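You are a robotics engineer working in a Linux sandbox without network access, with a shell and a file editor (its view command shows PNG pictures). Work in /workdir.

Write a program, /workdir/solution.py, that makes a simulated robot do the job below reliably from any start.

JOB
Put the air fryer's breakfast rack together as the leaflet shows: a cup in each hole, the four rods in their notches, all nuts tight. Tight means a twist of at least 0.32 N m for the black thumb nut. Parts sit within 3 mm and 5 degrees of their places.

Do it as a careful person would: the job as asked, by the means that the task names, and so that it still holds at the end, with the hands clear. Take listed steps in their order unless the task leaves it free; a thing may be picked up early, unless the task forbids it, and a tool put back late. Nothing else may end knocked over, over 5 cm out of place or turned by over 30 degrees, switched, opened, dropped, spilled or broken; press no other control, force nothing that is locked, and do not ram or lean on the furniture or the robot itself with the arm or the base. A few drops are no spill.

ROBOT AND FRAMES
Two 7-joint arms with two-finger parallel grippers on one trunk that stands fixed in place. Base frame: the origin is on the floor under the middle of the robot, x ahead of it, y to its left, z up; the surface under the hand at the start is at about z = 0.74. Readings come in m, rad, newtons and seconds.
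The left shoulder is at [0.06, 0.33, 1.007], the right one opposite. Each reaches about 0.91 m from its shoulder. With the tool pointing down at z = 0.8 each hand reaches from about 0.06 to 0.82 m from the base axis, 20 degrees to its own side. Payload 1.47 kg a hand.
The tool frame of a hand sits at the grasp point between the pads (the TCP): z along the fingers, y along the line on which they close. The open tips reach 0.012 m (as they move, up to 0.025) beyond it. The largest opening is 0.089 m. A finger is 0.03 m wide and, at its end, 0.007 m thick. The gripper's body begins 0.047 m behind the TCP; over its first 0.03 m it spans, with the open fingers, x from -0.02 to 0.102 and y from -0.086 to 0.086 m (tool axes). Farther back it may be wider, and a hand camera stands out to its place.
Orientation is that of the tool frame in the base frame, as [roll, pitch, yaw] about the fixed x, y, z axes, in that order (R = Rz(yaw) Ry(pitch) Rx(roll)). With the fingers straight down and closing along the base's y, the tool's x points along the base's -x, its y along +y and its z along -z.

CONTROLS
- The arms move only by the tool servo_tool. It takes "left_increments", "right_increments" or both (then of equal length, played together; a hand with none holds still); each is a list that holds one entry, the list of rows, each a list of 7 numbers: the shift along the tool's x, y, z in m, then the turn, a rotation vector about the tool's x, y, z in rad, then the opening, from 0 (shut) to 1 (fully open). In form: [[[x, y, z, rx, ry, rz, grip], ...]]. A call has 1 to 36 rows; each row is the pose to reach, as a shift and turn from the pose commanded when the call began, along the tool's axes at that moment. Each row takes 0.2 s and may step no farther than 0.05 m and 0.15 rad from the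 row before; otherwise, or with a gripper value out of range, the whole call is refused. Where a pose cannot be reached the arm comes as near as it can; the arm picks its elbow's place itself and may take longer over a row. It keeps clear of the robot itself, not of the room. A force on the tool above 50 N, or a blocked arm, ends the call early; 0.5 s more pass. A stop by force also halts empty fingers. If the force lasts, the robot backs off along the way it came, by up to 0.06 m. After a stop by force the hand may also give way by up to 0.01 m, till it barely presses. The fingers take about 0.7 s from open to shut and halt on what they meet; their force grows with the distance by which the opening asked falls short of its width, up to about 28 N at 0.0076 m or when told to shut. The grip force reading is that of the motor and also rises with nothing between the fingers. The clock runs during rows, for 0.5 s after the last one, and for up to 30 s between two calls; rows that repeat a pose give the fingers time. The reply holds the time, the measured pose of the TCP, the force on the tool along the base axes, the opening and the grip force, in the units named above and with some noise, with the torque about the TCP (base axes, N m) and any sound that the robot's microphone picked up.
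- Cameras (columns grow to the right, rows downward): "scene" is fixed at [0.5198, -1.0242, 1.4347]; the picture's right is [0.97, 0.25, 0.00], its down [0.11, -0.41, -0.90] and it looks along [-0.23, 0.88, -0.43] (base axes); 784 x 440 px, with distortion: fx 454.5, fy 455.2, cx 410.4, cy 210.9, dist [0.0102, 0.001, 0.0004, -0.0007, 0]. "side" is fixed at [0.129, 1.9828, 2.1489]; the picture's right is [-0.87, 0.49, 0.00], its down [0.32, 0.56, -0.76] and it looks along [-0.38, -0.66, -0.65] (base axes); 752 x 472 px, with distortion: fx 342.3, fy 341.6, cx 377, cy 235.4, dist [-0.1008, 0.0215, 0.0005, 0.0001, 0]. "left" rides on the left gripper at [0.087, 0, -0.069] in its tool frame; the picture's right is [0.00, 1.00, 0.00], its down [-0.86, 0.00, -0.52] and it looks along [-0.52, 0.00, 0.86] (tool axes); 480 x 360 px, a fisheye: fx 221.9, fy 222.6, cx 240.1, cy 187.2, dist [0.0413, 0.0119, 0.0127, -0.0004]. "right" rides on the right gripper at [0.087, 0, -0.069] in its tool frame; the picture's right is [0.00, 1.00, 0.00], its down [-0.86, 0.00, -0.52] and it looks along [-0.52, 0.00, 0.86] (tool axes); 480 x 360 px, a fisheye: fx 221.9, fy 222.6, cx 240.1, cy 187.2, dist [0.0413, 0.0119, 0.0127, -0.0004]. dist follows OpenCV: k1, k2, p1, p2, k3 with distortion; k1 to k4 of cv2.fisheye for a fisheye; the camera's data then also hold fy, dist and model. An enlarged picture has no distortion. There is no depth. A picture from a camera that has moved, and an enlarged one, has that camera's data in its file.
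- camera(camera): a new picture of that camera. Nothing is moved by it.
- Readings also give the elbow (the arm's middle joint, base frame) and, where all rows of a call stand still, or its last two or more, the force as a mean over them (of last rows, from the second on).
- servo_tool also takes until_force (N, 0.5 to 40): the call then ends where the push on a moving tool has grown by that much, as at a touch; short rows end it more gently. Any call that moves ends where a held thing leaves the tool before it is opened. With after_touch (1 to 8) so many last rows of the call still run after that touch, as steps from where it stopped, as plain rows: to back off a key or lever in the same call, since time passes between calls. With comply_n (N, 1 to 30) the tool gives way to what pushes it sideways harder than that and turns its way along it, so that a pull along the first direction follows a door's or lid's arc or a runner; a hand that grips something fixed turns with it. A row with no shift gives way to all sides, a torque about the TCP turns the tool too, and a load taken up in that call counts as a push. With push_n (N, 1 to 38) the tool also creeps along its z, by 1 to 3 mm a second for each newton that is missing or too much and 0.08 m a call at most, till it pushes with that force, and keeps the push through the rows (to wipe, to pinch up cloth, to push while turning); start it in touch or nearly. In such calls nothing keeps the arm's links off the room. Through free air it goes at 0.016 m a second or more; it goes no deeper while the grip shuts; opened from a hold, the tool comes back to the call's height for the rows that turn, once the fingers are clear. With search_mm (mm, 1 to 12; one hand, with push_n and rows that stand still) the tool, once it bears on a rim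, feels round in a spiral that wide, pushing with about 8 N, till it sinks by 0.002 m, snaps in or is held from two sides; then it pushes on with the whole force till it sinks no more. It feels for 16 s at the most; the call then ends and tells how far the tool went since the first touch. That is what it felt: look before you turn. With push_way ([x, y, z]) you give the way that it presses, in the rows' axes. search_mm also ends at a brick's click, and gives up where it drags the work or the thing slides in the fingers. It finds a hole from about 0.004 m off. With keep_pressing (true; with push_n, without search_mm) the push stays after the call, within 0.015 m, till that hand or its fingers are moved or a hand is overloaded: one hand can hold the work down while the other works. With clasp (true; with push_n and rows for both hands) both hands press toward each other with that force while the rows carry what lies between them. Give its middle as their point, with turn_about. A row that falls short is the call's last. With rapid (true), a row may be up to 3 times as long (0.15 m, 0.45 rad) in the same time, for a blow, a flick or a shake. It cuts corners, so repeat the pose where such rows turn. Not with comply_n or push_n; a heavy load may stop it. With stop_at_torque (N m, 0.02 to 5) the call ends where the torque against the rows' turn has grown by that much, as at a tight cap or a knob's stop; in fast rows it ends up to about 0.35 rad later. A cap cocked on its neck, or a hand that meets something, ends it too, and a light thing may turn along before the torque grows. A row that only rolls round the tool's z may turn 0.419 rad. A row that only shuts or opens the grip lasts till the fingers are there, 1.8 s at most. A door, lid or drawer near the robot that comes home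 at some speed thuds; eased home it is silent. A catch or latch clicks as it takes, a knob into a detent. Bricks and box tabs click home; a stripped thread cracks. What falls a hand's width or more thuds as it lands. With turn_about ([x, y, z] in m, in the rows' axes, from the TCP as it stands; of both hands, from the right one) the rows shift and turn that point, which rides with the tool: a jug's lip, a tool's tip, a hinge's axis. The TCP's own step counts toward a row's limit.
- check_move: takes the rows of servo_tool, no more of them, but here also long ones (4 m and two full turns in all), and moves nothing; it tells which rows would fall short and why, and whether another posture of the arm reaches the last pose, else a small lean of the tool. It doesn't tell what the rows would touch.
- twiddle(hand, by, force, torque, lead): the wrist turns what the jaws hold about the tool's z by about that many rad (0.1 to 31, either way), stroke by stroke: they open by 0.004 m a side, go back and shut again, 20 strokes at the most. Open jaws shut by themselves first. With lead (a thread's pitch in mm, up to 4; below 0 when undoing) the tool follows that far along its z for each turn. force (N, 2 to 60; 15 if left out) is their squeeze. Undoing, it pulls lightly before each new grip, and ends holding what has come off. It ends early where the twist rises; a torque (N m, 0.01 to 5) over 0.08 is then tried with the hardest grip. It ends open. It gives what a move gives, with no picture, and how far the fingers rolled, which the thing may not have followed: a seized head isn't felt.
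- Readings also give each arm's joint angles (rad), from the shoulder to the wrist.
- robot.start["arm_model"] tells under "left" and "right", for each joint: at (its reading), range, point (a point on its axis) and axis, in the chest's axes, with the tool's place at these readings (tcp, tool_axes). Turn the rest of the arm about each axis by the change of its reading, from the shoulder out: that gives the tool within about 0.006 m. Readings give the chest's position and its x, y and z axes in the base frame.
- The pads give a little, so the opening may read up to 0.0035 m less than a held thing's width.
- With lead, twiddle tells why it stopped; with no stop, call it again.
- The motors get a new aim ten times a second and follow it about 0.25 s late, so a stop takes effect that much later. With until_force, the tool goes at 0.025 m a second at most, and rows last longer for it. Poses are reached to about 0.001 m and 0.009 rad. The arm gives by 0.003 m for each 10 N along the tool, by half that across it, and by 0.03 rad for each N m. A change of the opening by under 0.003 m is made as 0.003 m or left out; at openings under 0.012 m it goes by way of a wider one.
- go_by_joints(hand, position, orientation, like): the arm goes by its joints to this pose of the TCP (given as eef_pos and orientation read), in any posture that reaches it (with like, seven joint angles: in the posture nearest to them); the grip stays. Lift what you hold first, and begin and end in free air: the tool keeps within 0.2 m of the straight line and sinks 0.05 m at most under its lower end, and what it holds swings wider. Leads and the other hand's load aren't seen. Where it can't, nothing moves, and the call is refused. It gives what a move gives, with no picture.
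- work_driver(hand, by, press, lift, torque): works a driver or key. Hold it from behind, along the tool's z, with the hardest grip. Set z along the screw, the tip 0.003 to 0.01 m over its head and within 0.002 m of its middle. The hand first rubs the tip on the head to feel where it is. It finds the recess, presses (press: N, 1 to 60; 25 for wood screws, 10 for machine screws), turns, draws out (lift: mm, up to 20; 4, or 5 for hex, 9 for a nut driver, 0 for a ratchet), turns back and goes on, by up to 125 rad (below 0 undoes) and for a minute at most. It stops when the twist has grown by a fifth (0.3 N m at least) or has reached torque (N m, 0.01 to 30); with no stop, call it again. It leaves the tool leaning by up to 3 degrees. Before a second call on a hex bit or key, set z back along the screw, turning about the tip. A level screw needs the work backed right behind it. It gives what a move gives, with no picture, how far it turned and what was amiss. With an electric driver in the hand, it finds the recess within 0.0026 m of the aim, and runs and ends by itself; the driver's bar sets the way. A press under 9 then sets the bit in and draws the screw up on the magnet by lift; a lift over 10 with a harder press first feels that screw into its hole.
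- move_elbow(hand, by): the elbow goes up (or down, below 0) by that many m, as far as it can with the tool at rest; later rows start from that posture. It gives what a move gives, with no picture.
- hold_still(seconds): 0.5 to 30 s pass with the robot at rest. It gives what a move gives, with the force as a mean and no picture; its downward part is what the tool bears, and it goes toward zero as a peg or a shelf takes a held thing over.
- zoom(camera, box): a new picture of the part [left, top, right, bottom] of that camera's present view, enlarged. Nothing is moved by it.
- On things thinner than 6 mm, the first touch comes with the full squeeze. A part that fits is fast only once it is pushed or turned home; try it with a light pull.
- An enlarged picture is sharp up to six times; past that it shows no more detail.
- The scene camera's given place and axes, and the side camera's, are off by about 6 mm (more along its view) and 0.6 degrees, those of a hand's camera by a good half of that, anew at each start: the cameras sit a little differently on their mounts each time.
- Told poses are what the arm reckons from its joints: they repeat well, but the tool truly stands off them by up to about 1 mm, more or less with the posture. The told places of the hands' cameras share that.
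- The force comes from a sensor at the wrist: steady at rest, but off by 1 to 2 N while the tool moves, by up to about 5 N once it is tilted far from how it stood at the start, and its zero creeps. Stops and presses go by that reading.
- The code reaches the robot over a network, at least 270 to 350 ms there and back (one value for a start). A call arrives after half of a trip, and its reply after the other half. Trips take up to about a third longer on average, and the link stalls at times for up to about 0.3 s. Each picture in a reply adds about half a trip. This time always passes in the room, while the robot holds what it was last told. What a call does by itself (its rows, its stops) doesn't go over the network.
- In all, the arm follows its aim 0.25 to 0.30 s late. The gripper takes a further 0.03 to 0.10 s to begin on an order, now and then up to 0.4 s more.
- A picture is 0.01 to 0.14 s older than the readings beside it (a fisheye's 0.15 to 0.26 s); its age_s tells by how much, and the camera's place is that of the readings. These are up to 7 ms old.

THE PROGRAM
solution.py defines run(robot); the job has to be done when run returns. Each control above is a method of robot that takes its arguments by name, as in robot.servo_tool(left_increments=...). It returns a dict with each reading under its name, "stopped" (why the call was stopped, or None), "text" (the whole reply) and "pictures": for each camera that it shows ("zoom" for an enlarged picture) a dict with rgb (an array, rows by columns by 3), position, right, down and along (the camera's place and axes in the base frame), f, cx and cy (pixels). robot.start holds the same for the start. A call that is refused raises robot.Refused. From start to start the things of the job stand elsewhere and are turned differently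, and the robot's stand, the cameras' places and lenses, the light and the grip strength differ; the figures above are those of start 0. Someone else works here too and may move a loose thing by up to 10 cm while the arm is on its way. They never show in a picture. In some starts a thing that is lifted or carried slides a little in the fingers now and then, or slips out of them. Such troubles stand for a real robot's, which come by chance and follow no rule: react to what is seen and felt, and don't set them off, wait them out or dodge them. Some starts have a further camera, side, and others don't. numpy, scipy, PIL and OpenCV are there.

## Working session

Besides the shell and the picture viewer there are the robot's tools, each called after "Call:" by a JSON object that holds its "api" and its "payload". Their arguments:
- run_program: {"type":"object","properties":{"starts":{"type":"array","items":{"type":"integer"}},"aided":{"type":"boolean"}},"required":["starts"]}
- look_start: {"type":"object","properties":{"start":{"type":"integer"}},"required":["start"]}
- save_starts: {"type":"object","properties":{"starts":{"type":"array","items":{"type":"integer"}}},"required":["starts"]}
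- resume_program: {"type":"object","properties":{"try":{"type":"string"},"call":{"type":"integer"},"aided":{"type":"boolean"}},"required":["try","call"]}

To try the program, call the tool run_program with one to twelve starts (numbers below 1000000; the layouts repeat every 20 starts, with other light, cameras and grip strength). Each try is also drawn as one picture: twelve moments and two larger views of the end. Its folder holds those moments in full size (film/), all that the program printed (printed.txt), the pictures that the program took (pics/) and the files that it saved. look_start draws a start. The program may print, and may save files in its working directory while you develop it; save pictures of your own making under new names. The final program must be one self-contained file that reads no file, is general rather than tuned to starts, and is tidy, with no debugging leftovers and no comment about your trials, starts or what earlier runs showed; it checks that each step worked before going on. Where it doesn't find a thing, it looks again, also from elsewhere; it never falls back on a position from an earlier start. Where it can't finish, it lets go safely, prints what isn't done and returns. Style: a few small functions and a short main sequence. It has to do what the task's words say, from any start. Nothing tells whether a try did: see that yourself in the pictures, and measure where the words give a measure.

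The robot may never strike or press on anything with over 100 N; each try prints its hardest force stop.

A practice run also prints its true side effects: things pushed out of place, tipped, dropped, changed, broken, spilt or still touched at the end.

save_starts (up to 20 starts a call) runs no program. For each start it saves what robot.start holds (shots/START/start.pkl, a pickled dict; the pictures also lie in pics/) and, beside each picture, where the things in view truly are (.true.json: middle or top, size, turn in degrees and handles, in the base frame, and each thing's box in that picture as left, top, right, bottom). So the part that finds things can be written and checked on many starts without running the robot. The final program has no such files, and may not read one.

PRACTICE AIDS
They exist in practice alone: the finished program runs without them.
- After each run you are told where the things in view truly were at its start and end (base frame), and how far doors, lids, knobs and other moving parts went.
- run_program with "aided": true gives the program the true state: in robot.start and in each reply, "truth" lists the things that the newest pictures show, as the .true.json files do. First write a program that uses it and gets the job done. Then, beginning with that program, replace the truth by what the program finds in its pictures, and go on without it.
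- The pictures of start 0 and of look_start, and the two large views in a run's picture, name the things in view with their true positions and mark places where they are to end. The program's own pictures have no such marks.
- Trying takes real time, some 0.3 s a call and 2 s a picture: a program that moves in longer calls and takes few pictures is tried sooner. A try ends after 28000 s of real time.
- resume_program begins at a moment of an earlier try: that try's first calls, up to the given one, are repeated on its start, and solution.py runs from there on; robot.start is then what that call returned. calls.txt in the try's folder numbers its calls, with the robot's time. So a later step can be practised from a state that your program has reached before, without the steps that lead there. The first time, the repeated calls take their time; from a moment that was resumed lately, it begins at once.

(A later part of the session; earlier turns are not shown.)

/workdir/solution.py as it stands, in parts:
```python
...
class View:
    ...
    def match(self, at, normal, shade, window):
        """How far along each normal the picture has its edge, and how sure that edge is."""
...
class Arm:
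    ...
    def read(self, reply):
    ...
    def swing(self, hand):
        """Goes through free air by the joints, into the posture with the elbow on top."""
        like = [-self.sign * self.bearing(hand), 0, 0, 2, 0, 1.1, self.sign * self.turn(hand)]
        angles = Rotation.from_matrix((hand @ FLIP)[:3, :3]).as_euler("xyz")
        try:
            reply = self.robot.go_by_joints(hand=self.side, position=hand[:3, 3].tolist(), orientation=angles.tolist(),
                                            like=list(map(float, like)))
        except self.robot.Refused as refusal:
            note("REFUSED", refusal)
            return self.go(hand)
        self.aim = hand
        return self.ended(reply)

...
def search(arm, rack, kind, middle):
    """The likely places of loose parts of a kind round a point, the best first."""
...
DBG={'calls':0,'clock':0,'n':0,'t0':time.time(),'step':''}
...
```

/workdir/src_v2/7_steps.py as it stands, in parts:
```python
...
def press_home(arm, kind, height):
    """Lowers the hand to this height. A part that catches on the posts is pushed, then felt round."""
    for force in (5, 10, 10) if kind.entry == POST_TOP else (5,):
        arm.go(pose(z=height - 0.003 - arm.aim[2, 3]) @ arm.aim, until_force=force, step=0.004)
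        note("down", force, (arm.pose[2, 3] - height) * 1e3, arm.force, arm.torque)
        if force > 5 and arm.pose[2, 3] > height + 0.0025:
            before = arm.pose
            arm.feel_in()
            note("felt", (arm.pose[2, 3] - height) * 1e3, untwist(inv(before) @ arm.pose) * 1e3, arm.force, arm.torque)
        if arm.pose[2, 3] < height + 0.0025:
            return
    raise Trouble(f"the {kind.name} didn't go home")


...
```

```bash
cd /workdir && cat > dev/final.py <<'EOF'
import glob,re,ast,sys
parts=[open(f).read().rstrip('\n') for f in sorted(glob.glob('/workdir/src/[1-9]_*.py'))]
text='\n\n\n'.join(parts)+'\n'
out=[]
for l in text.split('\n'):
    s=l.strip()
    if re.match(r'(note|checkpoint|snap)\(',s) or s.endswith('# dev'): continue
    out.append(l)
text='\n'.join(out).replace(' as refusal:',':')
assert not re.search(r'\b(note|snap|checkpoint|DBG)\b',text)
tree=ast.parse(text)
# poor man's lint: unused names
for fn in ast.walk(tree):
    if isinstance(fn,ast.FunctionDef):
        st={n.id for n in ast.walk(fn) if isinstance(n,ast.Name) and isinstance(n.ctx,ast.Store)}|{a.arg for a in fn.args.args}
        ld={n.id for n in ast.walk(fn) if isinstance(n,ast.Name) and isinstance(n.ctx,ast.Load)}
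        u=st-ld-{'_','self','eye'}
        if u: print('unused in',fn.name,u)
top={n.name for n in tree.body if isinstance(n,(ast.FunctionDef,ast.ClassDef))}|{t.id for n in tree.body if isinstance(n,ast.Assign) for tt in n.targets for t in ast.walk(tt) if isinstance(t,ast.Name)}
ld={n.id for n in ast.walk(tree) if isinstance(n,ast.Name) and isinstance(n.ctx,ast.Load)}
print('unused top',top-ld-{'run'})
st={n.attr for n in ast.walk(tree) if isinstance(n,ast.Attribute) and isinstance(n.ctx,ast.Store)}
ld={n.attr for n in ast.walk(tree) if isinstance(n,ast.Attribute) and isinstance(n.ctx,ast.Load)}
print('unused attrs',st-ld)
print('long lines',[i+1 for i,l in enumerate(text.split('\n')) if len(l)>120],'total',text.count('\n'))
open('/workdir/solution.py','w').write(text)
EOF
sed -i 's/^            before = arm.pose$/            before = arm.pose  # dev/' src/7_steps.py && python3 dev/final.py && cp solution.py dev/final_031.py
```

```text
unused in scan {'mean'}
unused in take_aim {'share'}
unused top set()
unused attrs {'lost', 'force', 'squeeze'}
long lines [509] total 1104
```

Call:
{"api": "run_program", "payload": {"starts": [44,45,46,47,48,49,50,51,52,53,54,55]}}

```text
start 44: the program ran to its end; ended at 1759 s after 856 calls; force stops 0; side effects: none; picture: runs/031_start44/film.png
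truly, at the start (base frame, m): rack base middle [0.443, 0.088, 0.79], turned -154.0 degrees; cup plate middle [0.5, 0.365, 0.766], turned -90.0 degrees; egg cup middle [0.375, 0.441, 0.759], turned -90.0 degrees; egg cup middle [0.375, 0.365, 0.759], turned -90.0 degrees; egg cup middle [0.375, 0.289, 0.759], turned -90.0 degrees; egg cup middle [0.301, 0.441, 0.759], turned -90.0 degrees; egg cup middle [0.301, 0.365, 0.759], turned -90.0 degrees; egg cup middle [0.301, 0.289, 0.759], turned -90.0 degrees; side frame middle [0.563, -0.16, 0.775], turned -90.0 degrees; keeper bar middle [0.481, -0.16, 0.756], turned -90.0 degrees; side frame middle [0.523, -0.16, 0.775], turned -90.0 degrees; keeper bar middle [0.443, -0.16, 0.756], turned -90.0 degrees; sausage rod middle [0.403, -0.205, 0.758], turned 0.0 degrees; sausage rod middle [0.365, -0.205, 0.758], turned 0.0 degrees; sausage rod middle [0.327, -0.205, 0.758], turned 0.0 degrees; sausage rod middle [0.289, -0.205, 0.758], turned 0.0 degrees
truly, at the end (base frame, m): rack base middle [0.364, 0.043, 0.79], turned 179.0 degrees; cup plate middle [0.363, 0.042, 0.769], turned 179.0 degrees; egg cup middle [0.364, 0.073, 0.759], turned 135.0 degrees; egg cup middle [0.362, 0.009, 0.759], turned 172.0 degrees; egg cup middle [0.312, 0.076, 0.759], turned -92.0 degrees; egg cup middle [0.417, 0.073, 0.759], turned 65.0 degrees; egg cup middle [0.415, 0.009, 0.759], turned 79.0 degrees; egg cup middle [0.309, 0.011, 0.759], turned -80.0 degrees; side frame middle [0.272, 0.045, 0.792], turned -91.0 degrees; keeper bar middle [0.272, 0.044, 0.827], turned -91.0 degrees; side frame middle [0.456, 0.04, 0.792], turned -91.0 degrees; keeper bar middle [0.455, 0.041, 0.827], turned -91.0 degrees; sausage rod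 middle [0.362, 0.002, 0.814], turned -92.0 degrees; sausage rod middle [0.363, 0.029, 0.814], turned -91.0 degrees; sausage rod middle [0.363, 0.056, 0.814], turned -91.0 degrees; sausage rod middle [0.365, 0.083, 0.814], turned -91.0 degrees
Attempt 1: the egg cup wasn't in the fingers as it should be

start 45: the program ran to its end; ended at 1720 s after 862 calls; force stops 0; side effects: none; picture: runs/031_start45/film.png
truly, at the start (base frame, m): rack base middle [0.396, 0.132, 0.79], turned -55.0 degrees; cup plate middle [0.5, 0.415, 0.766], turned -90.0 degrees; egg cup middle [0.388, 0.502, 0.759], turned -91.0 degrees; egg cup middle [0.375, 0.415, 0.759], turned -90.0 degrees; egg cup middle [0.375, 0.339, 0.759], turned -90.0 degrees; egg cup middle [0.301, 0.491, 0.759], turned -90.0 degrees; egg cup middle [0.301, 0.415, 0.759], turned -90.0 degrees; egg cup middle [0.301, 0.339, 0.759], turned -90.0 degrees; side frame middle [0.563, -0.11, 0.775], turned -90.0 degrees; keeper bar middle [0.481, -0.11, 0.756], turned -90.0 degrees; side frame middle [0.523, -0.11, 0.775], turned -90.0 degrees; keeper bar middle [0.443, -0.11, 0.756], turned -90.0 degrees; sausage rod middle [0.403, -0.155, 0.758], turned 0.0 degrees; sausage rod middle [0.365, -0.155, 0.758], turned 0.0 degrees; sausage rod middle [0.327, -0.155, 0.758], turned 0.0 degrees; sausage rod middle [0.289, -0.155, 0.758], turned 0.0 degrees
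truly, at the end (base frame, m): rack base middle [0.362, 0.089, 0.79], turned 0.0 degrees; cup plate middle [0.361, 0.089, 0.769], turned 180.0 degrees; egg cup middle [0.361, 0.12, 0.759], turned 117.0 degrees; egg cup middle [0.415, 0.12, 0.759], turned 73.0 degrees; egg cup middle [0.309, 0.057, 0.759], turned -89.0 degrees; egg cup middle [0.36, 0.057, 0.759], turned 158.0 degrees; egg cup middle [0.414, 0.057, 0.759], turned 71.0 degrees; egg cup middle [0.309, 0.121, 0.759], turned -93.0 degrees; side frame middle [0.27, 0.09, 0.792], turned -90.0 degrees; keeper bar middle [0.27, 0.091, 0.827], turned -91.0 degrees; side frame middle [0.454, 0.089, 0.792], turned -90.0 degrees; keeper bar middle [0.454, 0.089, 0.827], turned -91.0 degrees; sausage rod middle [0.361, 0.049, 0.814], turned -90.0 degrees; sausage rod middle [0.361, 0.075, 0.814], turned -90.0 degrees; sausage rod middle [0.362, 0.102, 0.814], turned -90.0 degrees; sausage rod middle [0.362, 0.13, 0.814], turned -90.0 degrees
Attempt 1: the egg cup wasn't in the fingers as it should be
Attempt 1: the side frame didn't go home

start 46: the program ran to its end; ended at 1664 s after 841 calls; force stops 0; side effects: none; picture: runs/031_start46/film.png
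truly, at the start (base frame, m): rack base middle [0.546, 0.166, 0.79], turned -101.0 degrees; cup plate middle [0.55, 0.465, 0.766], turned -90.0 degrees; egg cup middle [0.425, 0.541, 0.759], turned -90.0 degrees; egg cup middle [0.425, 0.465, 0.759], turned -90.0 degrees; egg cup middle [0.425, 0.389, 0.759], turned -90.0 degrees; egg cup middle [0.351, 0.541, 0.759], turned -90.0 degrees; egg cup middle [0.351, 0.465, 0.759], turned -90.0 degrees; egg cup middle [0.351, 0.389, 0.759], turned -90.0 degrees; side frame middle [0.613, -0.06, 0.775], turned -90.0 degrees; keeper bar middle [0.531, -0.06, 0.756], turned -90.0 degrees; side frame middle [0.573, -0.06, 0.775], turned -90.0 degrees; keeper bar middle [0.493, -0.06, 0.756], turned -90.0 degrees; sausage rod middle [0.452, -0.105, 0.758], turned 0.0 degrees; sausage rod middle [0.414, -0.105, 0.758], turned 0.0 degrees; sausage rod middle [0.376, -0.105, 0.758], turned 0.0 degrees; sausage rod middle [0.338, -0.105, 0.758], turned 0.0 degrees
truly, at the end (base frame, m): rack base middle [0.414, 0.139, 0.79], turned 179.0 degrees; cup plate middle [0.413, 0.138, 0.769], turned -1.0 degrees; egg cup middle [0.413, 0.105, 0.759], turned 150.0 degrees; egg cup middle [0.359, 0.107, 0.759], turned -111.0 degrees; egg cup middle [0.466, 0.105, 0.759], turned 79.0 degrees; egg cup middle [0.414, 0.169, 0.759], turned 158.0 degrees; egg cup middle [0.361, 0.171, 0.759], turned -115.0 degrees; egg cup middle [0.469, 0.168, 0.759], turned 77.0 degrees; side frame middle [0.506, 0.138, 0.792], turned -91.0 degrees; keeper bar middle [0.506, 0.138, 0.827], turned -91.0 degrees; side frame middle [0.322, 0.142, 0.792], turned -91.0 degrees; keeper bar middle [0.322, 0.142, 0.827], turned -91.0 degrees; sausage rod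 middle [0.414, 0.18, 0.814], turned -91.0 degrees; sausage rod middle [0.414, 0.154, 0.814], turned -91.0 degrees; sausage rod middle [0.413, 0.127, 0.814], turned -91.0 degrees; sausage rod middle [0.412, 0.099, 0.814], turned -91.0 degrees
Attempt 1: the fingers missed the thumb nut

start 47: the program ran to its end; ended at 1721 s after 910 calls; force stops 0; side effects: none; picture: runs/031_start47/film.png
truly, at the start (base frame, m): rack base middle [0.507, 0.01, 0.79], turned 18.0 degrees; cup plate middle [0.547, 0.31, 0.766], turned -93.0 degrees; egg cup middle [0.426, 0.392, 0.759], turned -93.0 degrees; egg cup middle [0.422, 0.316, 0.759], turned -93.0 degrees; egg cup middle [0.418, 0.24, 0.759], turned -93.0 degrees; egg cup middle [0.352, 0.396, 0.759], turned -93.0 degrees; egg cup middle [0.348, 0.32, 0.759], turned -93.0 degrees; egg cup middle [0.345, 0.244, 0.759], turned -93.0 degrees; side frame middle [0.613, -0.21, 0.775], turned -90.0 degrees; keeper bar middle [0.531, -0.21, 0.756], turned -90.0 degrees; side frame middle [0.573, -0.21, 0.775], turned -90.0 degrees; keeper bar middle [0.493, -0.21, 0.756], turned -90.0 degrees; sausage rod middle [0.452, -0.255, 0.758], turned 0.0 degrees; sausage rod middle [0.414, -0.255, 0.758], turned 0.0 degrees; sausage rod middle [0.376, -0.255, 0.758], turned 0.0 degrees; sausage rod middle [0.338, -0.255, 0.758], turned 0.0 degrees
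truly, at the end (base frame, m): rack base middle [0.412, -0.007, 0.79], turned 0.0 degrees; cup plate middle [0.412, -0.008, 0.769], turned 180.0 degrees; egg cup middle [0.465, -0.04, 0.759], turned 76.0 degrees; egg cup middle [0.411, -0.041, 0.759], turned 179.0 degrees; egg cup middle [0.411, 0.023, 0.759], turned -169.0 degrees; egg cup middle [0.357, -0.039, 0.759], turned -107.0 degrees; egg cup middle [0.359, 0.025, 0.759], turned -97.0 degrees; egg cup middle [0.465, 0.024, 0.759], turned 107.0 degrees; side frame middle [0.32, -0.007, 0.792], turned -91.0 degrees; keeper bar middle [0.32, -0.006, 0.827], turned -90.0 degrees; side frame middle [0.504, -0.008, 0.792], turned -90.0 degrees; keeper bar middle [0.504, -0.007, 0.827], turned -91.0 degrees; sausage rod middle [0.412, -0.048, 0.814], turned -90.0 degrees; sausage rod middle [0.412, -0.021, 0.814], turned -90.0 degrees; sausage rod middle [0.412, 0.006, 0.814], turned -90.0 degrees; sausage rod middle [0.412, 0.034, 0.814], turned -90.0 degrees
Attempt 1: stopped in row 3 (left hand): the held thing left the tool; the commanded pose is now the measured one
Attempt 2: the cup plate isn't on its seat
Attempt 1: stopped in row 4 (right hand): the held thing left the tool; the commanded pose is now the measured one
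Attempt 2: the keeper bar isn't on its seat

start 48: the program ran to its end; ended at 1684 s after 841 calls; force stops 0; side effects: none; picture: runs/031_start48/film.png
truly, at the start (base frame, m): rack base middle [0.445, 0.074, 0.79], turned -78.0 degrees; cup plate middle [0.563, 0.365, 0.766], turned -93.0 degrees; egg cup middle [0.436, 0.438, 0.759], turned 38.0 degrees; egg cup middle [0.438, 0.372, 0.759], turned -93.0 degrees; egg cup middle [0.434, 0.296, 0.759], turned -93.0 degrees; egg cup middle [0.368, 0.452, 0.759], turned -93.0 degrees; egg cup middle [0.364, 0.376, 0.759], turned -93.0 degrees; egg cup middle [0.36, 0.3, 0.759], turned -93.0 degrees; side frame middle [0.613, -0.16, 0.775], turned -90.0 degrees; keeper bar middle [0.531, -0.16, 0.756], turned -90.0 degrees; side frame middle [0.573, -0.16, 0.775], turned -90.0 degrees; keeper bar middle [0.493, -0.16, 0.756], turned -90.0 degrees; sausage rod middle [0.453, -0.205, 0.758], turned 0.0 degrees; sausage rod middle [0.415, -0.205, 0.758], turned 0.0 degrees; sausage rod middle [0.377, -0.205, 0.758], turned 0.0 degrees; sausage rod middle [0.339, -0.205, 0.758], turned 0.0 degrees
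truly, at the end (base frame, m): rack base middle [0.414, 0.044, 0.79], turned -1.0 degrees; cup plate middle [0.413, 0.043, 0.769], turned 179.0 degrees; egg cup middle [0.466, 0.074, 0.759], turned -159.0 degrees; egg cup middle [0.413, 0.01, 0.759], turned 134.0 degrees; egg cup middle [0.465, 0.011, 0.759], turned 93.0 degrees; egg cup middle [0.414, 0.074, 0.759], turned 155.0 degrees; egg cup middle [0.359, 0.012, 0.759], turned -104.0 degrees; egg cup middle [0.361, 0.076, 0.759], turned -83.0 degrees; side frame middle [0.322, 0.046, 0.792], turned -91.0 degrees; keeper bar middle [0.322, 0.045, 0.827], turned -92.0 degrees; side frame middle [0.506, 0.043, 0.792], turned -91.0 degrees; keeper bar middle [0.505, 0.043, 0.827], turned -91.0 degrees; sausage rod middle [0.413, 0.004, 0.814], turned -91.0 degrees; sausage rod middle [0.414, 0.031, 0.814], turned -91.0 degrees; sausage rod middle [0.414, 0.058, 0.814], turned -91.0 degrees; sausage rod middle [0.415, 0.085, 0.814], turned -91.0 degrees

start 49: the program ran to its end; ended at 1613 s after 817 calls; force stops 0; side effects: none; picture: runs/031_start49/film.png
truly, at the start (base frame, m): rack base middle [0.468, 0.081, 0.79], turned 72.0 degrees; cup plate middle [0.5, 0.365, 0.766], turned -90.0 degrees; egg cup middle [0.375, 0.441, 0.759], turned -90.0 degrees; egg cup middle [0.375, 0.365, 0.759], turned -90.0 degrees; egg cup middle [0.375, 0.289, 0.759], turned -90.0 degrees; egg cup middle [0.301, 0.441, 0.759], turned -90.0 degrees; egg cup middle [0.301, 0.365, 0.759], turned -90.0 degrees; egg cup middle [0.301, 0.289, 0.759], turned -90.0 degrees; side frame middle [0.563, -0.16, 0.775], turned -90.0 degrees; keeper bar middle [0.481, -0.16, 0.756], turned -90.0 degrees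; side frame middle [0.523, -0.16, 0.775], turned -90.0 degrees; keeper bar middle [0.443, -0.16, 0.756], turned -90.0 degrees; sausage rod middle [0.402, -0.205, 0.758], turned 0.0 degrees; sausage rod middle [0.364, -0.205, 0.758], turned 0.0 degrees; sausage rod middle [0.326, -0.205, 0.758], turned 0.0 degrees; sausage rod middle [0.288, -0.205, 0.758], turned 0.0 degrees
truly, at the end (base frame, m): rack base middle [0.36, 0.042, 0.79], turned -1.0 degrees; cup plate middle [0.36, 0.041, 0.769], turned -1.0 degrees; egg cup middle [0.36, 0.008, 0.759], turned 136.0 degrees; egg cup middle [0.306, 0.074, 0.759], turned -98.0 degrees; egg cup middle [0.36, 0.072, 0.759], turned -172.0 degrees; egg cup middle [0.307, 0.01, 0.759], turned -94.0 degrees; egg cup middle [0.413, 0.073, 0.759], turned 80.0 degrees; egg cup middle [0.413, 0.009, 0.759], turned 100.0 degrees; side frame middle [0.453, 0.042, 0.792], turned -91.0 degrees; keeper bar middle [0.452, 0.04, 0.827], turned -91.0 degrees; side frame middle [0.269, 0.044, 0.792], turned -91.0 degrees; keeper bar middle [0.269, 0.044, 0.827], turned -91.0 degrees; sausage rod middle [0.362, 0.084, 0.814], turned -91.0 degrees; sausage rod middle [0.361, 0.057, 0.814], turned -91.0 degrees; sausage rod middle [0.36, 0.03, 0.814], turned -91.0 degrees; sausage rod middle [0.36, 0.003, 0.814], turned -91.0 degrees

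start 50: the program ran to its end; ended at 1702 s after 845 calls; force stops 0; side effects: none; picture: runs/031_start50/film.png
truly, at the start (base frame, m): rack base middle [0.537, 0.069, 0.79], turned -11.0 degrees; cup plate middle [0.6, 0.365, 0.766], turned -90.0 degrees; egg cup middle [0.475, 0.441, 0.759], turned -90.0 degrees; egg cup middle [0.475, 0.365, 0.759], turned -90.0 degrees; egg cup middle [0.475, 0.289, 0.759], turned -90.0 degrees; egg cup middle [0.401, 0.441, 0.759], turned -90.0 degrees; egg cup middle [0.401, 0.365, 0.759], turned -90.0 degrees; egg cup middle [0.401, 0.289, 0.759], turned -90.0 degrees; side frame middle [0.667, -0.171, 0.775], turned -96.0 degrees; keeper bar middle [0.585, -0.163, 0.756], turned -96.0 degrees; side frame middle [0.627, -0.167, 0.775], turned -96.0 degrees; keeper bar middle [0.547, -0.159, 0.756], turned -96.0 degrees; sausage rod middle [0.502, -0.199, 0.758], turned -6.0 degrees; sausage rod middle [0.464, -0.195, 0.758], turned -6.0 degrees; sausage rod middle [0.427, -0.191, 0.758], turned -6.0 degrees; sausage rod middle [0.389, -0.187, 0.758], turned -6.0 degrees
truly, at the end (base frame, m): rack base middle [0.485, 0.05, 0.79], turned -8.0 degrees; cup plate middle [0.485, 0.049, 0.769], turned 172.0 degrees; egg cup middle [0.488, 0.081, 0.759], turned 156.0 degrees; egg cup middle [0.541, 0.074, 0.759], turned 77.0 degrees; egg cup middle [0.48, 0.016, 0.759], turned 178.0 degrees; egg cup middle [0.533, 0.01, 0.759], turned 64.0 degrees; egg cup middle [0.436, 0.088, 0.759], turned -104.0 degrees; egg cup middle [0.428, 0.025, 0.759], turned -90.0 degrees; side frame middle [0.394, 0.063, 0.792], turned -98.0 degrees; keeper bar middle [0.394, 0.062, 0.827], turned -98.0 degrees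; side frame middle [0.576, 0.037, 0.792], turned -98.0 degrees; keeper bar middle [0.576, 0.038, 0.827], turned -98.0 degrees; sausage rod middle [0.479, 0.01, 0.814], turned -98.0 degrees; sausage rod middle [0.484, 0.036, 0.814], turned -98.0 degrees; sausage rod middle [0.488, 0.063, 0.814], turned -98.0 degrees; sausage rod middle [0.491, 0.09, 0.814], turned -98.0 degrees

start 51: the program ran to its end; ended at 1568 s after 824 calls; force stops 0; side effects: none; picture: runs/031_start51/film.png
truly, at the start (base frame, m): rack base middle [0.491, 0.133, 0.79], turned 72.0 degrees; cup plate middle [0.55, 0.415, 0.766], turned -90.0 degrees; egg cup middle [0.425, 0.491, 0.759], turned -90.0 degrees; egg cup middle [0.425, 0.415, 0.759], turned -90.0 degrees; egg cup middle [0.425, 0.339, 0.759], turned -90.0 degrees; egg cup middle [0.351, 0.491, 0.759], turned -90.0 degrees; egg cup middle [0.351, 0.415, 0.759], turned -90.0 degrees; egg cup middle [0.351, 0.339, 0.759], turned -90.0 degrees; side frame middle [0.613, -0.11, 0.775], turned -90.0 degrees; keeper bar middle [0.531, -0.11, 0.756], turned -90.0 degrees; side frame middle [0.573, -0.11, 0.775], turned -90.0 degrees; keeper bar middle [0.493, -0.11, 0.756], turned -90.0 degrees; sausage rod middle [0.453, -0.155, 0.758], turned 0.0 degrees; sausage rod middle [0.415, -0.155, 0.758], turned 0.0 degrees; sausage rod middle [0.377, -0.155, 0.758], turned 0.0 degrees; sausage rod middle [0.339, -0.155, 0.758], turned 0.0 degrees
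truly, at the end (base frame, m): rack base middle [0.415, 0.092, 0.79], turned 0.0 degrees; cup plate middle [0.414, 0.091, 0.769], turned 0.0 degrees; egg cup middle [0.414, 0.059, 0.759], turned 161.0 degrees; egg cup middle [0.361, 0.123, 0.759], turned -104.0 degrees; egg cup middle [0.362, 0.059, 0.759], turned -92.0 degrees; egg cup middle [0.414, 0.124, 0.759], turned 162.0 degrees; egg cup middle [0.467, 0.059, 0.759], turned 72.0 degrees; egg cup middle [0.467, 0.123, 0.759], turned 88.0 degrees; side frame middle [0.507, 0.091, 0.792], turned -90.0 degrees; keeper bar middle [0.507, 0.092, 0.827], turned -91.0 degrees; side frame middle [0.323, 0.093, 0.792], turned -90.0 degrees; keeper bar middle [0.323, 0.093, 0.827], turned -91.0 degrees; sausage rod middle [0.415, 0.133, 0.814], turned -91.0 degrees; sausage rod middle [0.415, 0.106, 0.814], turned -90.0 degrees; sausage rod middle [0.415, 0.079, 0.814], turned -90.0 degrees; sausage rod middle [0.415, 0.051, 0.814], turned -90.0 degrees

start 52: the program ran to its end; ended at 1667 s after 842 calls; force stops 0; side effects: none; picture: runs/031_start52/film.png
truly, at the start (base frame, m): rack base middle [0.404, 0.012, 0.79], turned 150.0 degrees; cup plate middle [0.494, 0.319, 0.766], turned -89.0 degrees; egg cup middle [0.384, 0.39, 0.759], turned -89.0 degrees; egg cup middle [0.369, 0.316, 0.759], turned -89.0 degrees; egg cup middle [0.37, 0.24, 0.759], turned -89.0 degrees; egg cup middle [0.293, 0.391, 0.759], turned -89.0 degrees; egg cup middle [0.295, 0.315, 0.759], turned -89.0 degrees; egg cup middle [0.296, 0.239, 0.759], turned -89.0 degrees; side frame middle [0.563, -0.21, 0.775], turned -90.0 degrees; keeper bar middle [0.481, -0.21, 0.756], turned -90.0 degrees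; side frame middle [0.523, -0.21, 0.775], turned -90.0 degrees; keeper bar middle [0.443, -0.21, 0.756], turned -90.0 degrees; sausage rod middle [0.403, -0.255, 0.758], turned 0.0 degrees; sausage rod middle [0.365, -0.255, 0.758], turned 0.0 degrees; sausage rod middle [0.327, -0.255, 0.758], turned 0.0 degrees; sausage rod middle [0.289, -0.255, 0.758], turned 0.0 degrees
truly, at the end (base frame, m): rack base middle [0.364, -0.013, 0.79], turned 179.0 degrees; cup plate middle [0.363, -0.013, 0.769], turned -1.0 degrees; egg cup middle [0.418, 0.017, 0.759], turned 79.0 degrees; egg cup middle [0.363, -0.047, 0.759], turned -177.0 degrees; egg cup middle [0.364, 0.02, 0.759], turned -164.0 degrees; egg cup middle [0.31, 0.02, 0.759], turned -106.0 degrees; egg cup middle [0.415, -0.047, 0.759], turned 94.0 degrees; egg cup middle [0.309, -0.044, 0.759], turned -70.0 degrees; side frame middle [0.272, -0.011, 0.792], turned -91.0 degrees; keeper bar middle [0.273, -0.01, 0.827], turned -91.0 degrees; side frame middle [0.456, -0.015, 0.792], turned -91.0 degrees; keeper bar middle [0.456, -0.014, 0.827], turned -92.0 degrees; sausage rod middle [0.363, -0.054, 0.814], turned -91.0 degrees; sausage rod middle [0.364, -0.027, 0.814], turned -91.0 degrees; sausage rod middle [0.365, 0.0, 0.814], turned -91.0 degrees; sausage rod middle [0.365, 0.027, 0.814], turned -91.0 degrees
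Attempt 1: the fingers missed the thumb nut

start 53: the program ran to its end; ended at 1707 s after 853 calls; force stops 0; side effects: none; picture: runs/031_start53/film.png
truly, at the start (base frame, m): rack base middle [0.496, 0.08, 0.79], turned -81.0 degrees; cup plate middle [0.62, 0.365, 0.766], turned -89.0 degrees; egg cup middle [0.494, 0.439, 0.759], turned -89.0 degrees; egg cup middle [0.495, 0.363, 0.759], turned -89.0 degrees; egg cup middle [0.496, 0.287, 0.759], turned -89.0 degrees; egg cup middle [0.42, 0.438, 0.759], turned -89.0 degrees; egg cup middle [0.421, 0.362, 0.759], turned -89.0 degrees; egg cup middle [0.422, 0.286, 0.759], turned -89.0 degrees; side frame middle [0.663, -0.16, 0.775], turned -90.0 degrees; keeper bar middle [0.581, -0.16, 0.756], turned -90.0 degrees; side frame middle [0.623, -0.16, 0.775], turned -90.0 degrees; keeper bar middle [0.543, -0.16, 0.756], turned -90.0 degrees; sausage rod middle [0.503, -0.205, 0.758], turned 0.0 degrees; sausage rod middle [0.465, -0.205, 0.758], turned 0.0 degrees; sausage rod middle [0.427, -0.205, 0.758], turned 0.0 degrees; sausage rod middle [0.389, -0.205, 0.758], turned 0.0 degrees
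truly, at the end (base frame, m): rack base middle [0.458, 0.042, 0.79], turned 0.0 degrees; cup plate middle [0.458, 0.041, 0.769], turned 180.0 degrees; egg cup middle [0.458, 0.073, 0.759], turned 165.0 degrees; egg cup middle [0.458, 0.008, 0.759], turned 176.0 degrees; egg cup middle [0.51, 0.009, 0.759], turned 85.0 degrees; egg cup middle [0.512, 0.073, 0.759], turned 73.0 degrees; egg cup middle [0.405, 0.074, 0.759], turned -95.0 degrees; egg cup middle [0.405, 0.01, 0.759], turned -94.0 degrees; side frame middle [0.367, 0.042, 0.792], turned -90.0 degrees; keeper bar middle [0.367, 0.043, 0.827], turned -90.0 degrees; side frame middle [0.551, 0.041, 0.792], turned -90.0 degrees; keeper bar middle [0.551, 0.043, 0.827], turned -91.0 degrees; sausage rod middle [0.459, 0.001, 0.814], turned -90.0 degrees; sausage rod middle [0.459, 0.028, 0.814], turned -90.0 degrees; sausage rod middle [0.459, 0.055, 0.814], turned -90.0 degrees; sausage rod middle [0.459, 0.082, 0.814], turned -90.0 degrees

start 54: the program ran to its end; ended at 1647 s after 827 calls; force stops 0; side effects: none; picture: runs/031_start54/film.png
truly, at the start (base frame, m): rack base middle [0.463, 0.142, 0.79], turned -22.0 degrees; cup plate middle [0.55, 0.415, 0.766], turned -90.0 degrees; egg cup middle [0.425, 0.491, 0.759], turned -90.0 degrees; egg cup middle [0.425, 0.415, 0.759], turned -90.0 degrees; egg cup middle [0.425, 0.339, 0.759], turned -90.0 degrees; egg cup middle [0.351, 0.491, 0.759], turned -90.0 degrees; egg cup middle [0.351, 0.415, 0.759], turned -90.0 degrees; egg cup middle [0.351, 0.339, 0.759], turned -90.0 degrees; side frame middle [0.613, -0.11, 0.775], turned -90.0 degrees; keeper bar middle [0.531, -0.11, 0.756], turned -90.0 degrees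; side frame middle [0.573, -0.11, 0.775], turned -90.0 degrees; keeper bar middle [0.493, -0.11, 0.756], turned -90.0 degrees; sausage rod middle [0.453, -0.155, 0.758], turned 0.0 degrees; sausage rod middle [0.415, -0.155, 0.758], turned 0.0 degrees; sausage rod middle [0.377, -0.155, 0.758], turned 0.0 degrees; sausage rod middle [0.339, -0.155, 0.758], turned 0.0 degrees
truly, at the end (base frame, m): rack base middle [0.407, 0.089, 0.79], turned -2.0 degrees; cup plate middle [0.406, 0.088, 0.769], turned 178.0 degrees; egg cup middle [0.408, 0.12, 0.759], turned 130.0 degrees; egg cup middle [0.406, 0.056, 0.759], turned 163.0 degrees; egg cup middle [0.46, 0.118, 0.759], turned 83.0 degrees; egg cup middle [0.353, 0.122, 0.759], turned -110.0 degrees; egg cup middle [0.459, 0.054, 0.759], turned 70.0 degrees; egg cup middle [0.353, 0.058, 0.759], turned -94.0 degrees; side frame middle [0.316, 0.093, 0.792], turned -92.0 degrees; keeper bar middle [0.316, 0.094, 0.827], turned -92.0 degrees; side frame middle [0.499, 0.085, 0.792], turned -93.0 degrees; keeper bar middle [0.499, 0.086, 0.827], turned -93.0 degrees; sausage rod middle [0.405, 0.048, 0.814], turned -92.0 degrees; sausage rod middle [0.406, 0.075, 0.814], turned -92.0 degrees; sausage rod middle [0.407, 0.102, 0.814], turned -92.0 degrees; sausage rod middle [0.409, 0.13, 0.814], turned -92.0 degrees

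start 55: the program ran to its end; ended at 1672 s after 881 calls; force stops 0; side effects: none; picture: runs/031_start55/film.png
truly, at the start (base frame, m): rack base middle [0.476, 0.041, 0.79], turned 72.0 degrees; cup plate middle [0.55, 0.315, 0.766], turned -90.0 degrees; egg cup middle [0.425, 0.391, 0.759], turned -90.0 degrees; egg cup middle [0.425, 0.315, 0.759], turned -90.0 degrees; egg cup middle [0.425, 0.239, 0.759], turned -90.0 degrees; egg cup middle [0.351, 0.391, 0.759], turned -90.0 degrees; egg cup middle [0.351, 0.315, 0.759], turned -90.0 degrees; egg cup middle [0.351, 0.239, 0.759], turned -90.0 degrees; side frame middle [0.613, -0.21, 0.775], turned -90.0 degrees; keeper bar middle [0.531, -0.21, 0.756], turned -90.0 degrees; side frame middle [0.573, -0.21, 0.775], turned -90.0 degrees; keeper bar middle [0.493, -0.21, 0.756], turned -90.0 degrees; sausage rod middle [0.453, -0.255, 0.758], turned 0.0 degrees; sausage rod middle [0.415, -0.255, 0.758], turned 0.0 degrees; sausage rod middle [0.377, -0.255, 0.758], turned 0.0 degrees; sausage rod middle [0.339, -0.255, 0.758], turned 0.0 degrees
truly, at the end (base frame, m): rack base middle [0.413, -0.008, 0.79], turned 0.0 degrees; cup plate middle [0.413, -0.009, 0.769], turned 180.0 degrees; egg cup middle [0.359, -0.041, 0.759], turned -100.0 degrees; egg cup middle [0.413, 0.022, 0.759], turned -178.0 degrees; egg cup middle [0.412, -0.041, 0.759], turned -163.0 degrees; egg cup middle [0.359, 0.024, 0.759], turned -103.0 degrees; egg cup middle [0.465, -0.042, 0.759], turned 93.0 degrees; egg cup middle [0.467, 0.023, 0.759], turned 108.0 degrees; side frame middle [0.505, -0.007, 0.792], turned -90.0 degrees; keeper bar middle [0.506, -0.007, 0.827], turned -90.0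 degrees; side frame middle [0.322, -0.007, 0.792], turned -90.0 degrees; keeper bar middle [0.322, -0.007, 0.827], turned -90.0 degrees; sausage rod middle [0.413, 0.034, 0.814], turned -90.0 degrees; sausage rod middle [0.413, 0.007, 0.814], turned -90.0 degrees; sausage rod middle [0.413, -0.02, 0.814], turned -90.0 degrees; sausage rod middle [0.413, -0.048, 0.814], turned -90.0 degrees
Attempt 1: stopped in row 2 (left hand): the held thing left the tool; the commanded pose is now the measured one
Attempt 2: stopped in row 2 (left hand): the held thing left the tool; the commanded pose is now the measured one
Attempt 1: stopped in row 2 (left hand): the held thing left the tool; the commanded pose is now the measured one
```

View /workdir/runs/031_start47/film.png

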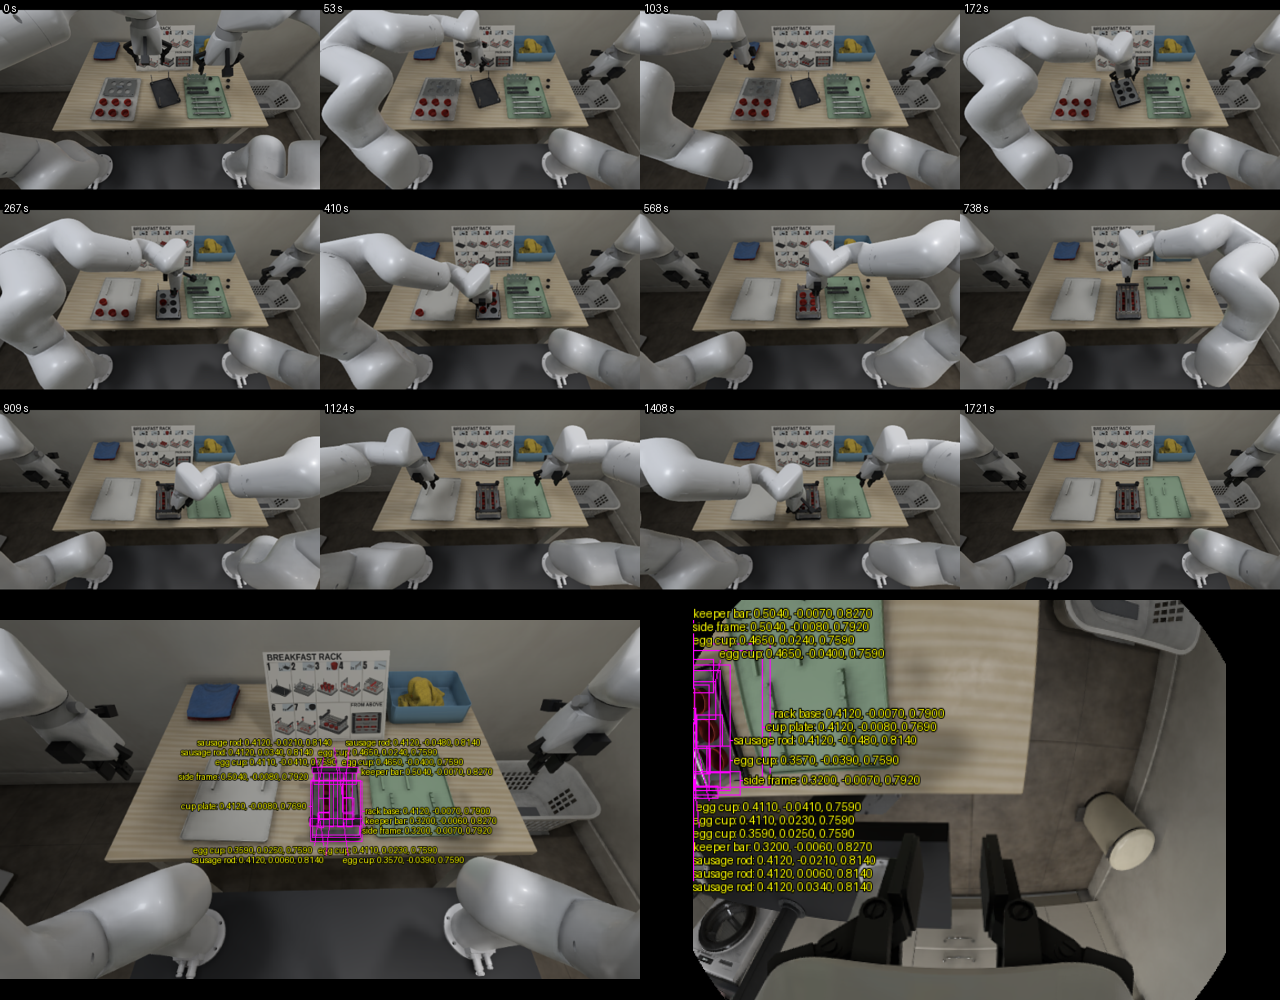

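```bash
cd /workdir && ls runs/031_start47 runs/031_start47/film && ls runs/031_start47/pics | wc -l && head -5 runs/031_start47/calls.txt | cut -c1-300 && du -sh runs && df -h . | tail -1
```

```text
runs/031_start47:
calls.txt
film
film.png
pics
printed.txt
solution.py

runs/031_start47/film:
00_0s.png
01_53s.png
02_103s.png
03_172s.png
04_267s.png
05_410s.png
06_568s.png
07_738s.png
08_909s.png
09_1124s.png
10_1408s.png
11_1721s.png
368
1 3.2 s go_by_joints
2 4.5 s servo_tool
3 7.3 s go_by_joints
4 8.6 s servo_tool
5 8.9 s camera
3.8G	runs
/dev/vda        252G  5.4G   76G   7% /
```

```bash
cd /workdir && grep -l "left the tool" runs/*/log.txt; for f in $(grep -l "left the tool" runs/0{2,3}*/log.txt); do echo == $f; grep -B4 -A1 "STOP.*left the tool" $f | cut -c1-220; done
```

```text
runs/029_start29/log.txt
runs/029_start31/log.txt
runs/030_start32/log.txt
== runs/029_start29/log.txt
[472 704s f128] keeper bar seen at [ 479.26 -159.37  759.78] 90.0 0.94
[476 711s f128] jaws 0.007 0.0159 21.1
[477 712s f128] jaws 0.007 0.0159 21.4
[477 712s f128] gripped 0.0159 21.4 [0.3 0.4 0.8] [ 0.17 -0.03  0.12  5.59 -0.01 -1.83]
[479 716s f128] STOP servo_tool stopped in row 3 (right hand): the held thing left the tool; the commanded pose is now the measured one
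[479 716s f128] TEXT servo_tool ['heard: thud']
== runs/029_start31/log.txt
[296 464s f108] side frame seen at [ 612.65 -109.78  805.95] 90.0 0.91
[300 472s f108] jaws -0.006 0.0027 25.6
[301 473s f108] jaws -0.006 0.0027 24.8
[301 473s f108] gripped 0.0027 24.8 [0.6 0.4 0.8] [ 0.18  0.56 -0.11  1.59 -0.   -1.56]
[303 476s f108] STOP servo_tool stopped in row 3 (right hand): the held thing left the tool; the commanded pose is now the measured one
[303 476s f108] TROUBLE stopped in row 3 (right hand): the held thing left the tool; the commanded pose is now the measured one
== runs/030_start32/log.txt
[87 145s f49] === step 1 real 106
[91 151s f55] egg cup candidates [([0.371, 0.24], 0.77), ([0.369, 0.316], 0.74), ([0.386, 0.39], 0.72), ([0.294, 0.391], 0.69), ([0.296, 0.238], 0.65)]
[94 156s f56] egg cup seen at [370.57 239.67 773.65] -16.2 0.96
[98 163s f56] jaws 0.034 0.0432 0.1
[99 164s f56] STOP servo_tool stopped in row 2 (left hand): the held thing left the tool; the commanded pose is now the measured one
[99 164s f56] TROUBLE stopped in row 2 (left hand): the held thing left the tool; the commanded pose is now the measured one
--
[105 174s f62] egg cup candidates [([0.371, 0.239], 0.8), ([0.37, 0.316], 0.73), ([0.386, 0.39], 0.72), ([0.294, 0.391], 0.68), ([0.296, 0.238], 0.65)]
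[108 179s f63] egg cup seen at [370.75 238.65 773.73] -4.9 0.98
[112 186s f63] jaws 0.034 0.0339 20.6
[112 186s f63] gripped 0.0339 20.6 [0.2 0.  0.7] [ 0.04  0.15  0.59 -0.41  0.   -1.66]
[114 189s f63] STOP servo_tool stopped in row 1 (left hand): the held thing left the tool; the commanded pose is now the measured one
[114 189s f63] TROUBLE stopped in row 1 (left hand): the held thing left the tool; the commanded pose is now the measured one
--
[188 296s f92] egg cup candidates [([0.386, 0.39], 0.72), ([0.294, 0.391], 0.7), ([0.296, 0.238], 0.67), ([0.295, 0.315], 0.65)]
[191 300s f93] egg cup seen at [384.57 389.53 773.8 ] 10.5 0.94
[195 307s f93] jaws 0.034 0.0348 9.9
[195 307s f93] gripped 0.0348 9.9 [-1.4 -0.6  4.3] [ 0.43 -0.98  0.92 -3.59  3.    1.16]
[196 308s f93] STOP servo_tool stopped in row 2 (left hand): the held thing left the tool; the commanded pose is now the measured one
[196 308s f93] TROUBLE stopped in row 2 (left hand): the held thing left the tool; the commanded pose is now the measured one
```

```bash
cd /workdir && cat dev/lib.py && ls runs/031_start55/pics | head -20 && cat runs/031_start55/printed.txt
```

```text
import pickle,glob,sys,time,json
for f in sorted(glob.glob('/workdir/src/[1-3]_*.py')): exec(open(f).read())
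np.set_printoptions(precision=2,suppress=True,linewidth=170)
def overlay(view,items,gamma=.6):
    im=np.ascontiguousarray((255*(view.picture['rgb']/255.)**gamma).astype('uint8'))
    for shape,place in items:
        pts,at,n,sh=view.edges(shape,place)
        if not len(at): continue
        off,s=view.match(at,n,sh,3)
        for q,o,w in zip(at,off,s): cv2.circle(im,(int(q[0]*8),int(q[1]*8)),7,(0,255,0) if w>0 and abs(o)<1.3 else (255,60,255),-1,cv2.LINE_AA,3)
    return im
def sheet(ims,name,cols=4):
    w=max(i.shape[1] for i in ims); h=max(i.shape[0] for i in ims)
    W=np.zeros((h*((len(ims)+cols-1)//cols),w*cols,3),'uint8')
    for k,i in enumerate(ims): W[k//cols*h:k//cols*h+i.shape[0],k%cols*w:k%cols*w+i.shape[1]]=i
    cv2.imwrite(name,W[...,::-1])
def truth(s):
    th={}
    for f in glob.glob(f'/workdir/shots/{s}/pics/*.true.json'):
        for t in json.load(open(f))['things']: th[(t['name'],tuple(t['centre']))]=t
    return list(th.values())
def loadfit(run,n):
    d=glob.glob(f'/workdir/runs/{run:03d}_*/fits')[0] if isinstance(run,int) else run+'/fits'
    f=pickle.load(open(f'{d}/{n:03d}.pkl','rb')); vs=[]
    for key,cam,scr in f['views']:
        p=pickle.load(open(f'{d}/v{key}.pkl','rb')); p['rgb']=cv2.imdecode(p['rgb'],1); vs.append(View(p,cam,scr))
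    f['views']=vs; return f
def fitdims(maker,params,pslack,groups,windows=(.003,.002,.0015,.001,.0007,.0005,.0004,.0003,.0003)):
    """groups: list of [views,pose,slack]; maker(*params)->shape"""
    params=np.array(params,float); p0=params.copy(); pslack=np.array(pslack,float); n=len(params); pri=[g[1].copy() for g in groups]
    for w in windows:
        A=[];b=[];W=[];S=[]
        for gi,(views,place,slack) in enumerate(groups):
            for v in views:
                eye=apply(inv(place),v.camera[:3,3]); E=maker(*params)(eye)
                at=v.project(place,E[:,:3]); t=v.project(place,E[:,:3]+1e-5*E[:,3:6])-at; nm=t[:,::-1]*(-1,1)/(np.linalg.norm(t,axis=1,keepdims=True)+1e-12)
                ok=((at>3)&(at<v.size-4)).all(1)&~v.hidden(apply(place,E[:,:3]))
                J=np.zeros((len(E),n+6*len(groups)))
                for k in range(n):
                    E2=maker(*(params+1e-6*np.eye(n)[k]))(eye)
                    if len(E2)==len(E): J[:,k]=((v.project(place,E2[:,:3])-at)*nm).sum(1)/1e-6*pslack[k]
                for k in range(6): J[:,n+6*gi+k]=((v.project(place@twist(1e-5*np.eye(6)[k]),E[:,:3])-at)*nm).sum(1)/1e-5*max(slack[k],1e-7)
                reach=np.clip(w*v.scale(place,E[ok,:3]),2.5,25); off,s=v.match(at[ok],nm[ok],E[ok,6],reach)
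                A.append(J[ok]);b.append(off);W.append(s);S.append(np.full(len(s),max(.6,reach/4)))
        A=np.vstack(A);b,W,S=map(np.concatenate,(b,W,S)); x=np.zeros(A.shape[1])
        st=np.concatenate([(params-p0)/pslack]+[untwist(inv(p)@g[1])/np.maximum(g[2],1e-7) for p,g in zip(pri,groups)])
        for _ in range(6):
            ww=.15*W/S**2/(1+((b-A@x)/S)**2); x=np.linalg.solve(A.T*ww@A+np.eye(len(x)),A.T*ww@b-st)
        params+=x[:n]*pslack
        for gi,g in enumerate(groups): g[1]=g[1]@twist(x[n+6*gi:n+6*gi+6]*np.array(g[2]))
    print('share',np.mean((W>0)&(abs(b-A@x)<1.3)))
    return params
def kept(run,s,name):
    d=pickle.load(open(f'/workdir/runs/{run:03d}_start{s}/{name}.pkl','rb'))
    d['views']=[View({**p,'rgb':cv2.imdecode(p['rgb'],1)},c,sc) for p,c,sc in d['views']]; return d
S12=[0,1,2,3,4,5,6,7,10,12,17,19]
def ortho(v,c,half,z,cell=.0012):
    g=np.arange(-int(half/cell),int(half/cell)+1)*cell; x,y=np.meshgrid(c[0]+g,c[1]-g)
    return cv2.remap(v.picture['rgb'],v.project(np.eye(4),np.dstack([x,y,np.full_like(x,z)])).astype(np.float32),None,cv2.INTER_LINEAR)
000_left.json
000_left.png
000_right.json
000_right.png
000_scene.json
000_scene.png
000_side.json
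000_side.png
006_right.json
006_right.png
010_zoom.json
010_zoom.png
013_zoom.json
013_zoom.png
017_zoom.json
017_zoom.png
021_zoom.json
021_zoom.png
025_right.json
025_right.png
Attempt 1: stopped in row 2 (left hand): the held thing left the tool; the commanded pose is now the measured one
Attempt 2: stopped in row 2 (left hand): the held thing left the tool; the commanded pose is now the measured one
Attempt 1: stopped in row 2 (left hand): the held thing left the tool; the commanded pose is now the measured one
```

```bash
cd /workdir && ls runs/031_start47/pics/*.png | grep -v zoom | xargs -n1 basename | tr '\n' ' '; echo; sed -n 50,100p runs/031_start47/calls.txt | tr '\n' ';'; echo; grep -n "" runs/031_start47/calls.txt | sed -n 480,560p | cut -d: -f2 | tr '\n' ';'
```

```text
000_left.png 000_right.png 000_scene.png 000_side.png 006_right.png 025_right.png 032_left.png 051_left.png 055_left.png 088_left.png 144_left.png 179_left.png 213_left.png 246_left.png 278_left.png 310_left.png 589_right.png 625_right.png 656_right.png 685_right.png 715_right.png 
50 93.2 s servo_tool;51 94.6 s servo_tool;52 95.9 s servo_tool;53 97.6 s servo_tool;54 99.1 s servo_tool;55 100.7 s servo_tool;56 102.0 s servo_tool;57 103.1 s servo_tool;58 104.8 s go_by_joints;59 106.7 s servo_tool;60 107.0 s zoom;61 107.5 s zoom;62 109.6 s go_by_joints;63 110.8 s servo_tool;64 111.2 s zoom;65 111.7 s zoom;66 114.4 s servo_tool;67 116.1 s servo_tool;68 119.8 s go_by_joints;69 121.1 s servo_tool;70 121.5 s camera;71 129.1 s go_by_joints;72 130.4 s servo_tool;73 130.8 s zoom;74 131.3 s zoom;75 133.1 s servo_tool;76 134.7 s servo_tool;77 136.8 s servo_tool;78 138.5 s servo_tool;79 139.7 s servo_tool;80 141.2 s servo_tool;81 142.7 s servo_tool;82 145.3 s go_by_joints;83 147.3 s servo_tool;84 147.7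 s zoom;85 148.2 s zoom;86 149.0 s zoom;87 149.5 s zoom;88 150.0 s zoom;89 150.5 s zoom;90 151.1 s zoom;91 154.0 s servo_tool;92 156.1 s servo_tool;93 161.7 s servo_tool;94 163.1 s servo_tool;95 164.6 s servo_tool;96 165.7 s servo_tool;97 167.3 s servo_tool;98 168.4 s go_by_joints;99 169.7 s servo_tool;100 170.0 s zoom;
480 717.4 s servo_tool;481 719.0 s servo_tool;482 720.4 s go_by_joints;483 721.7 s servo_tool;484 722.1 s zoom;485 722.6 s zoom;486 723.5 s zoom;487 724.0 s zoom;488 724.5 s zoom;489 726.8 s servo_tool;490 728.5 s servo_tool;491 730.0 s servo_tool;492 732.3 s servo_tool;493 733.6 s servo_tool;494 735.0 s servo_tool;495 736.5 s servo_tool;496 737.6 s servo_tool;497 739.4 s servo_tool;498 740.5 s go_by_joints;499 741.8 s servo_tool;500 742.1 s zoom;501 742.6 s zoom;502 744.8 s go_by_joints;503 746.0 s servo_tool;504 746.4 s zoom;505 746.9 s zoom;506 749.2 s servo_tool;507 751.1 s servo_tool;508 752.6 s servo_tool;509 754.5 s servo_tool;510 755.8 s servo_tool;511 757.5 s servo_tool;512 759.2 s servo_tool;513 761.4 s servo_tool;514 762.5 s servo_tool;515 764.5 s go_by_joints;516 766.4 s servo_tool;517 766.7 s zoom;518 767.2 s zoom;519 769.2 s go_by_joints;520 770.5 s servo_tool;521 770.8 s zoom;522 771.3 s zoom;523 774.2 s servo_tool;524 775.2 s servo_tool;525 777.1 s go_by_joints;526 778.4 s servo_tool;527 778.8 s zoom;528 779.3 s zoom;529 780.8 s servo_tool;530 782.0 s go_by_joints;531 783.2 s servo_tool;532 783.5 s zoom;533 784.1 s zoom;534 785.7 s servo_tool;535 786.9 s go_by_joints;536 788.2 s servo_tool;537 788.5 s camera;538 791.1 s go_by_joints;539 792.3 s servo_tool;540 792.7 s zoom;541 793.2 s zoom;542 794.8 s servo_tool;543 796.7 s servo_tool;544 798.1 s servo_tool;545 799.8 s servo_tool;546 801.0 s servo_tool;547 802.5 s servo_tool;548 804.0 s servo_tool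;549 806.0 s go_by_joints;550 807.3 s servo_tool;551 807.6 s zoom;552 808.1 s zoom;553 809.0 s zoom;554 809.5 s zoom;555 810.0 s zoom;556 812.3 s servo_tool;557 814.0 s servo_tool;558 815.4 s servo_tool;559 816.9 s servo_tool;560 819.2 s servo_tool;
```

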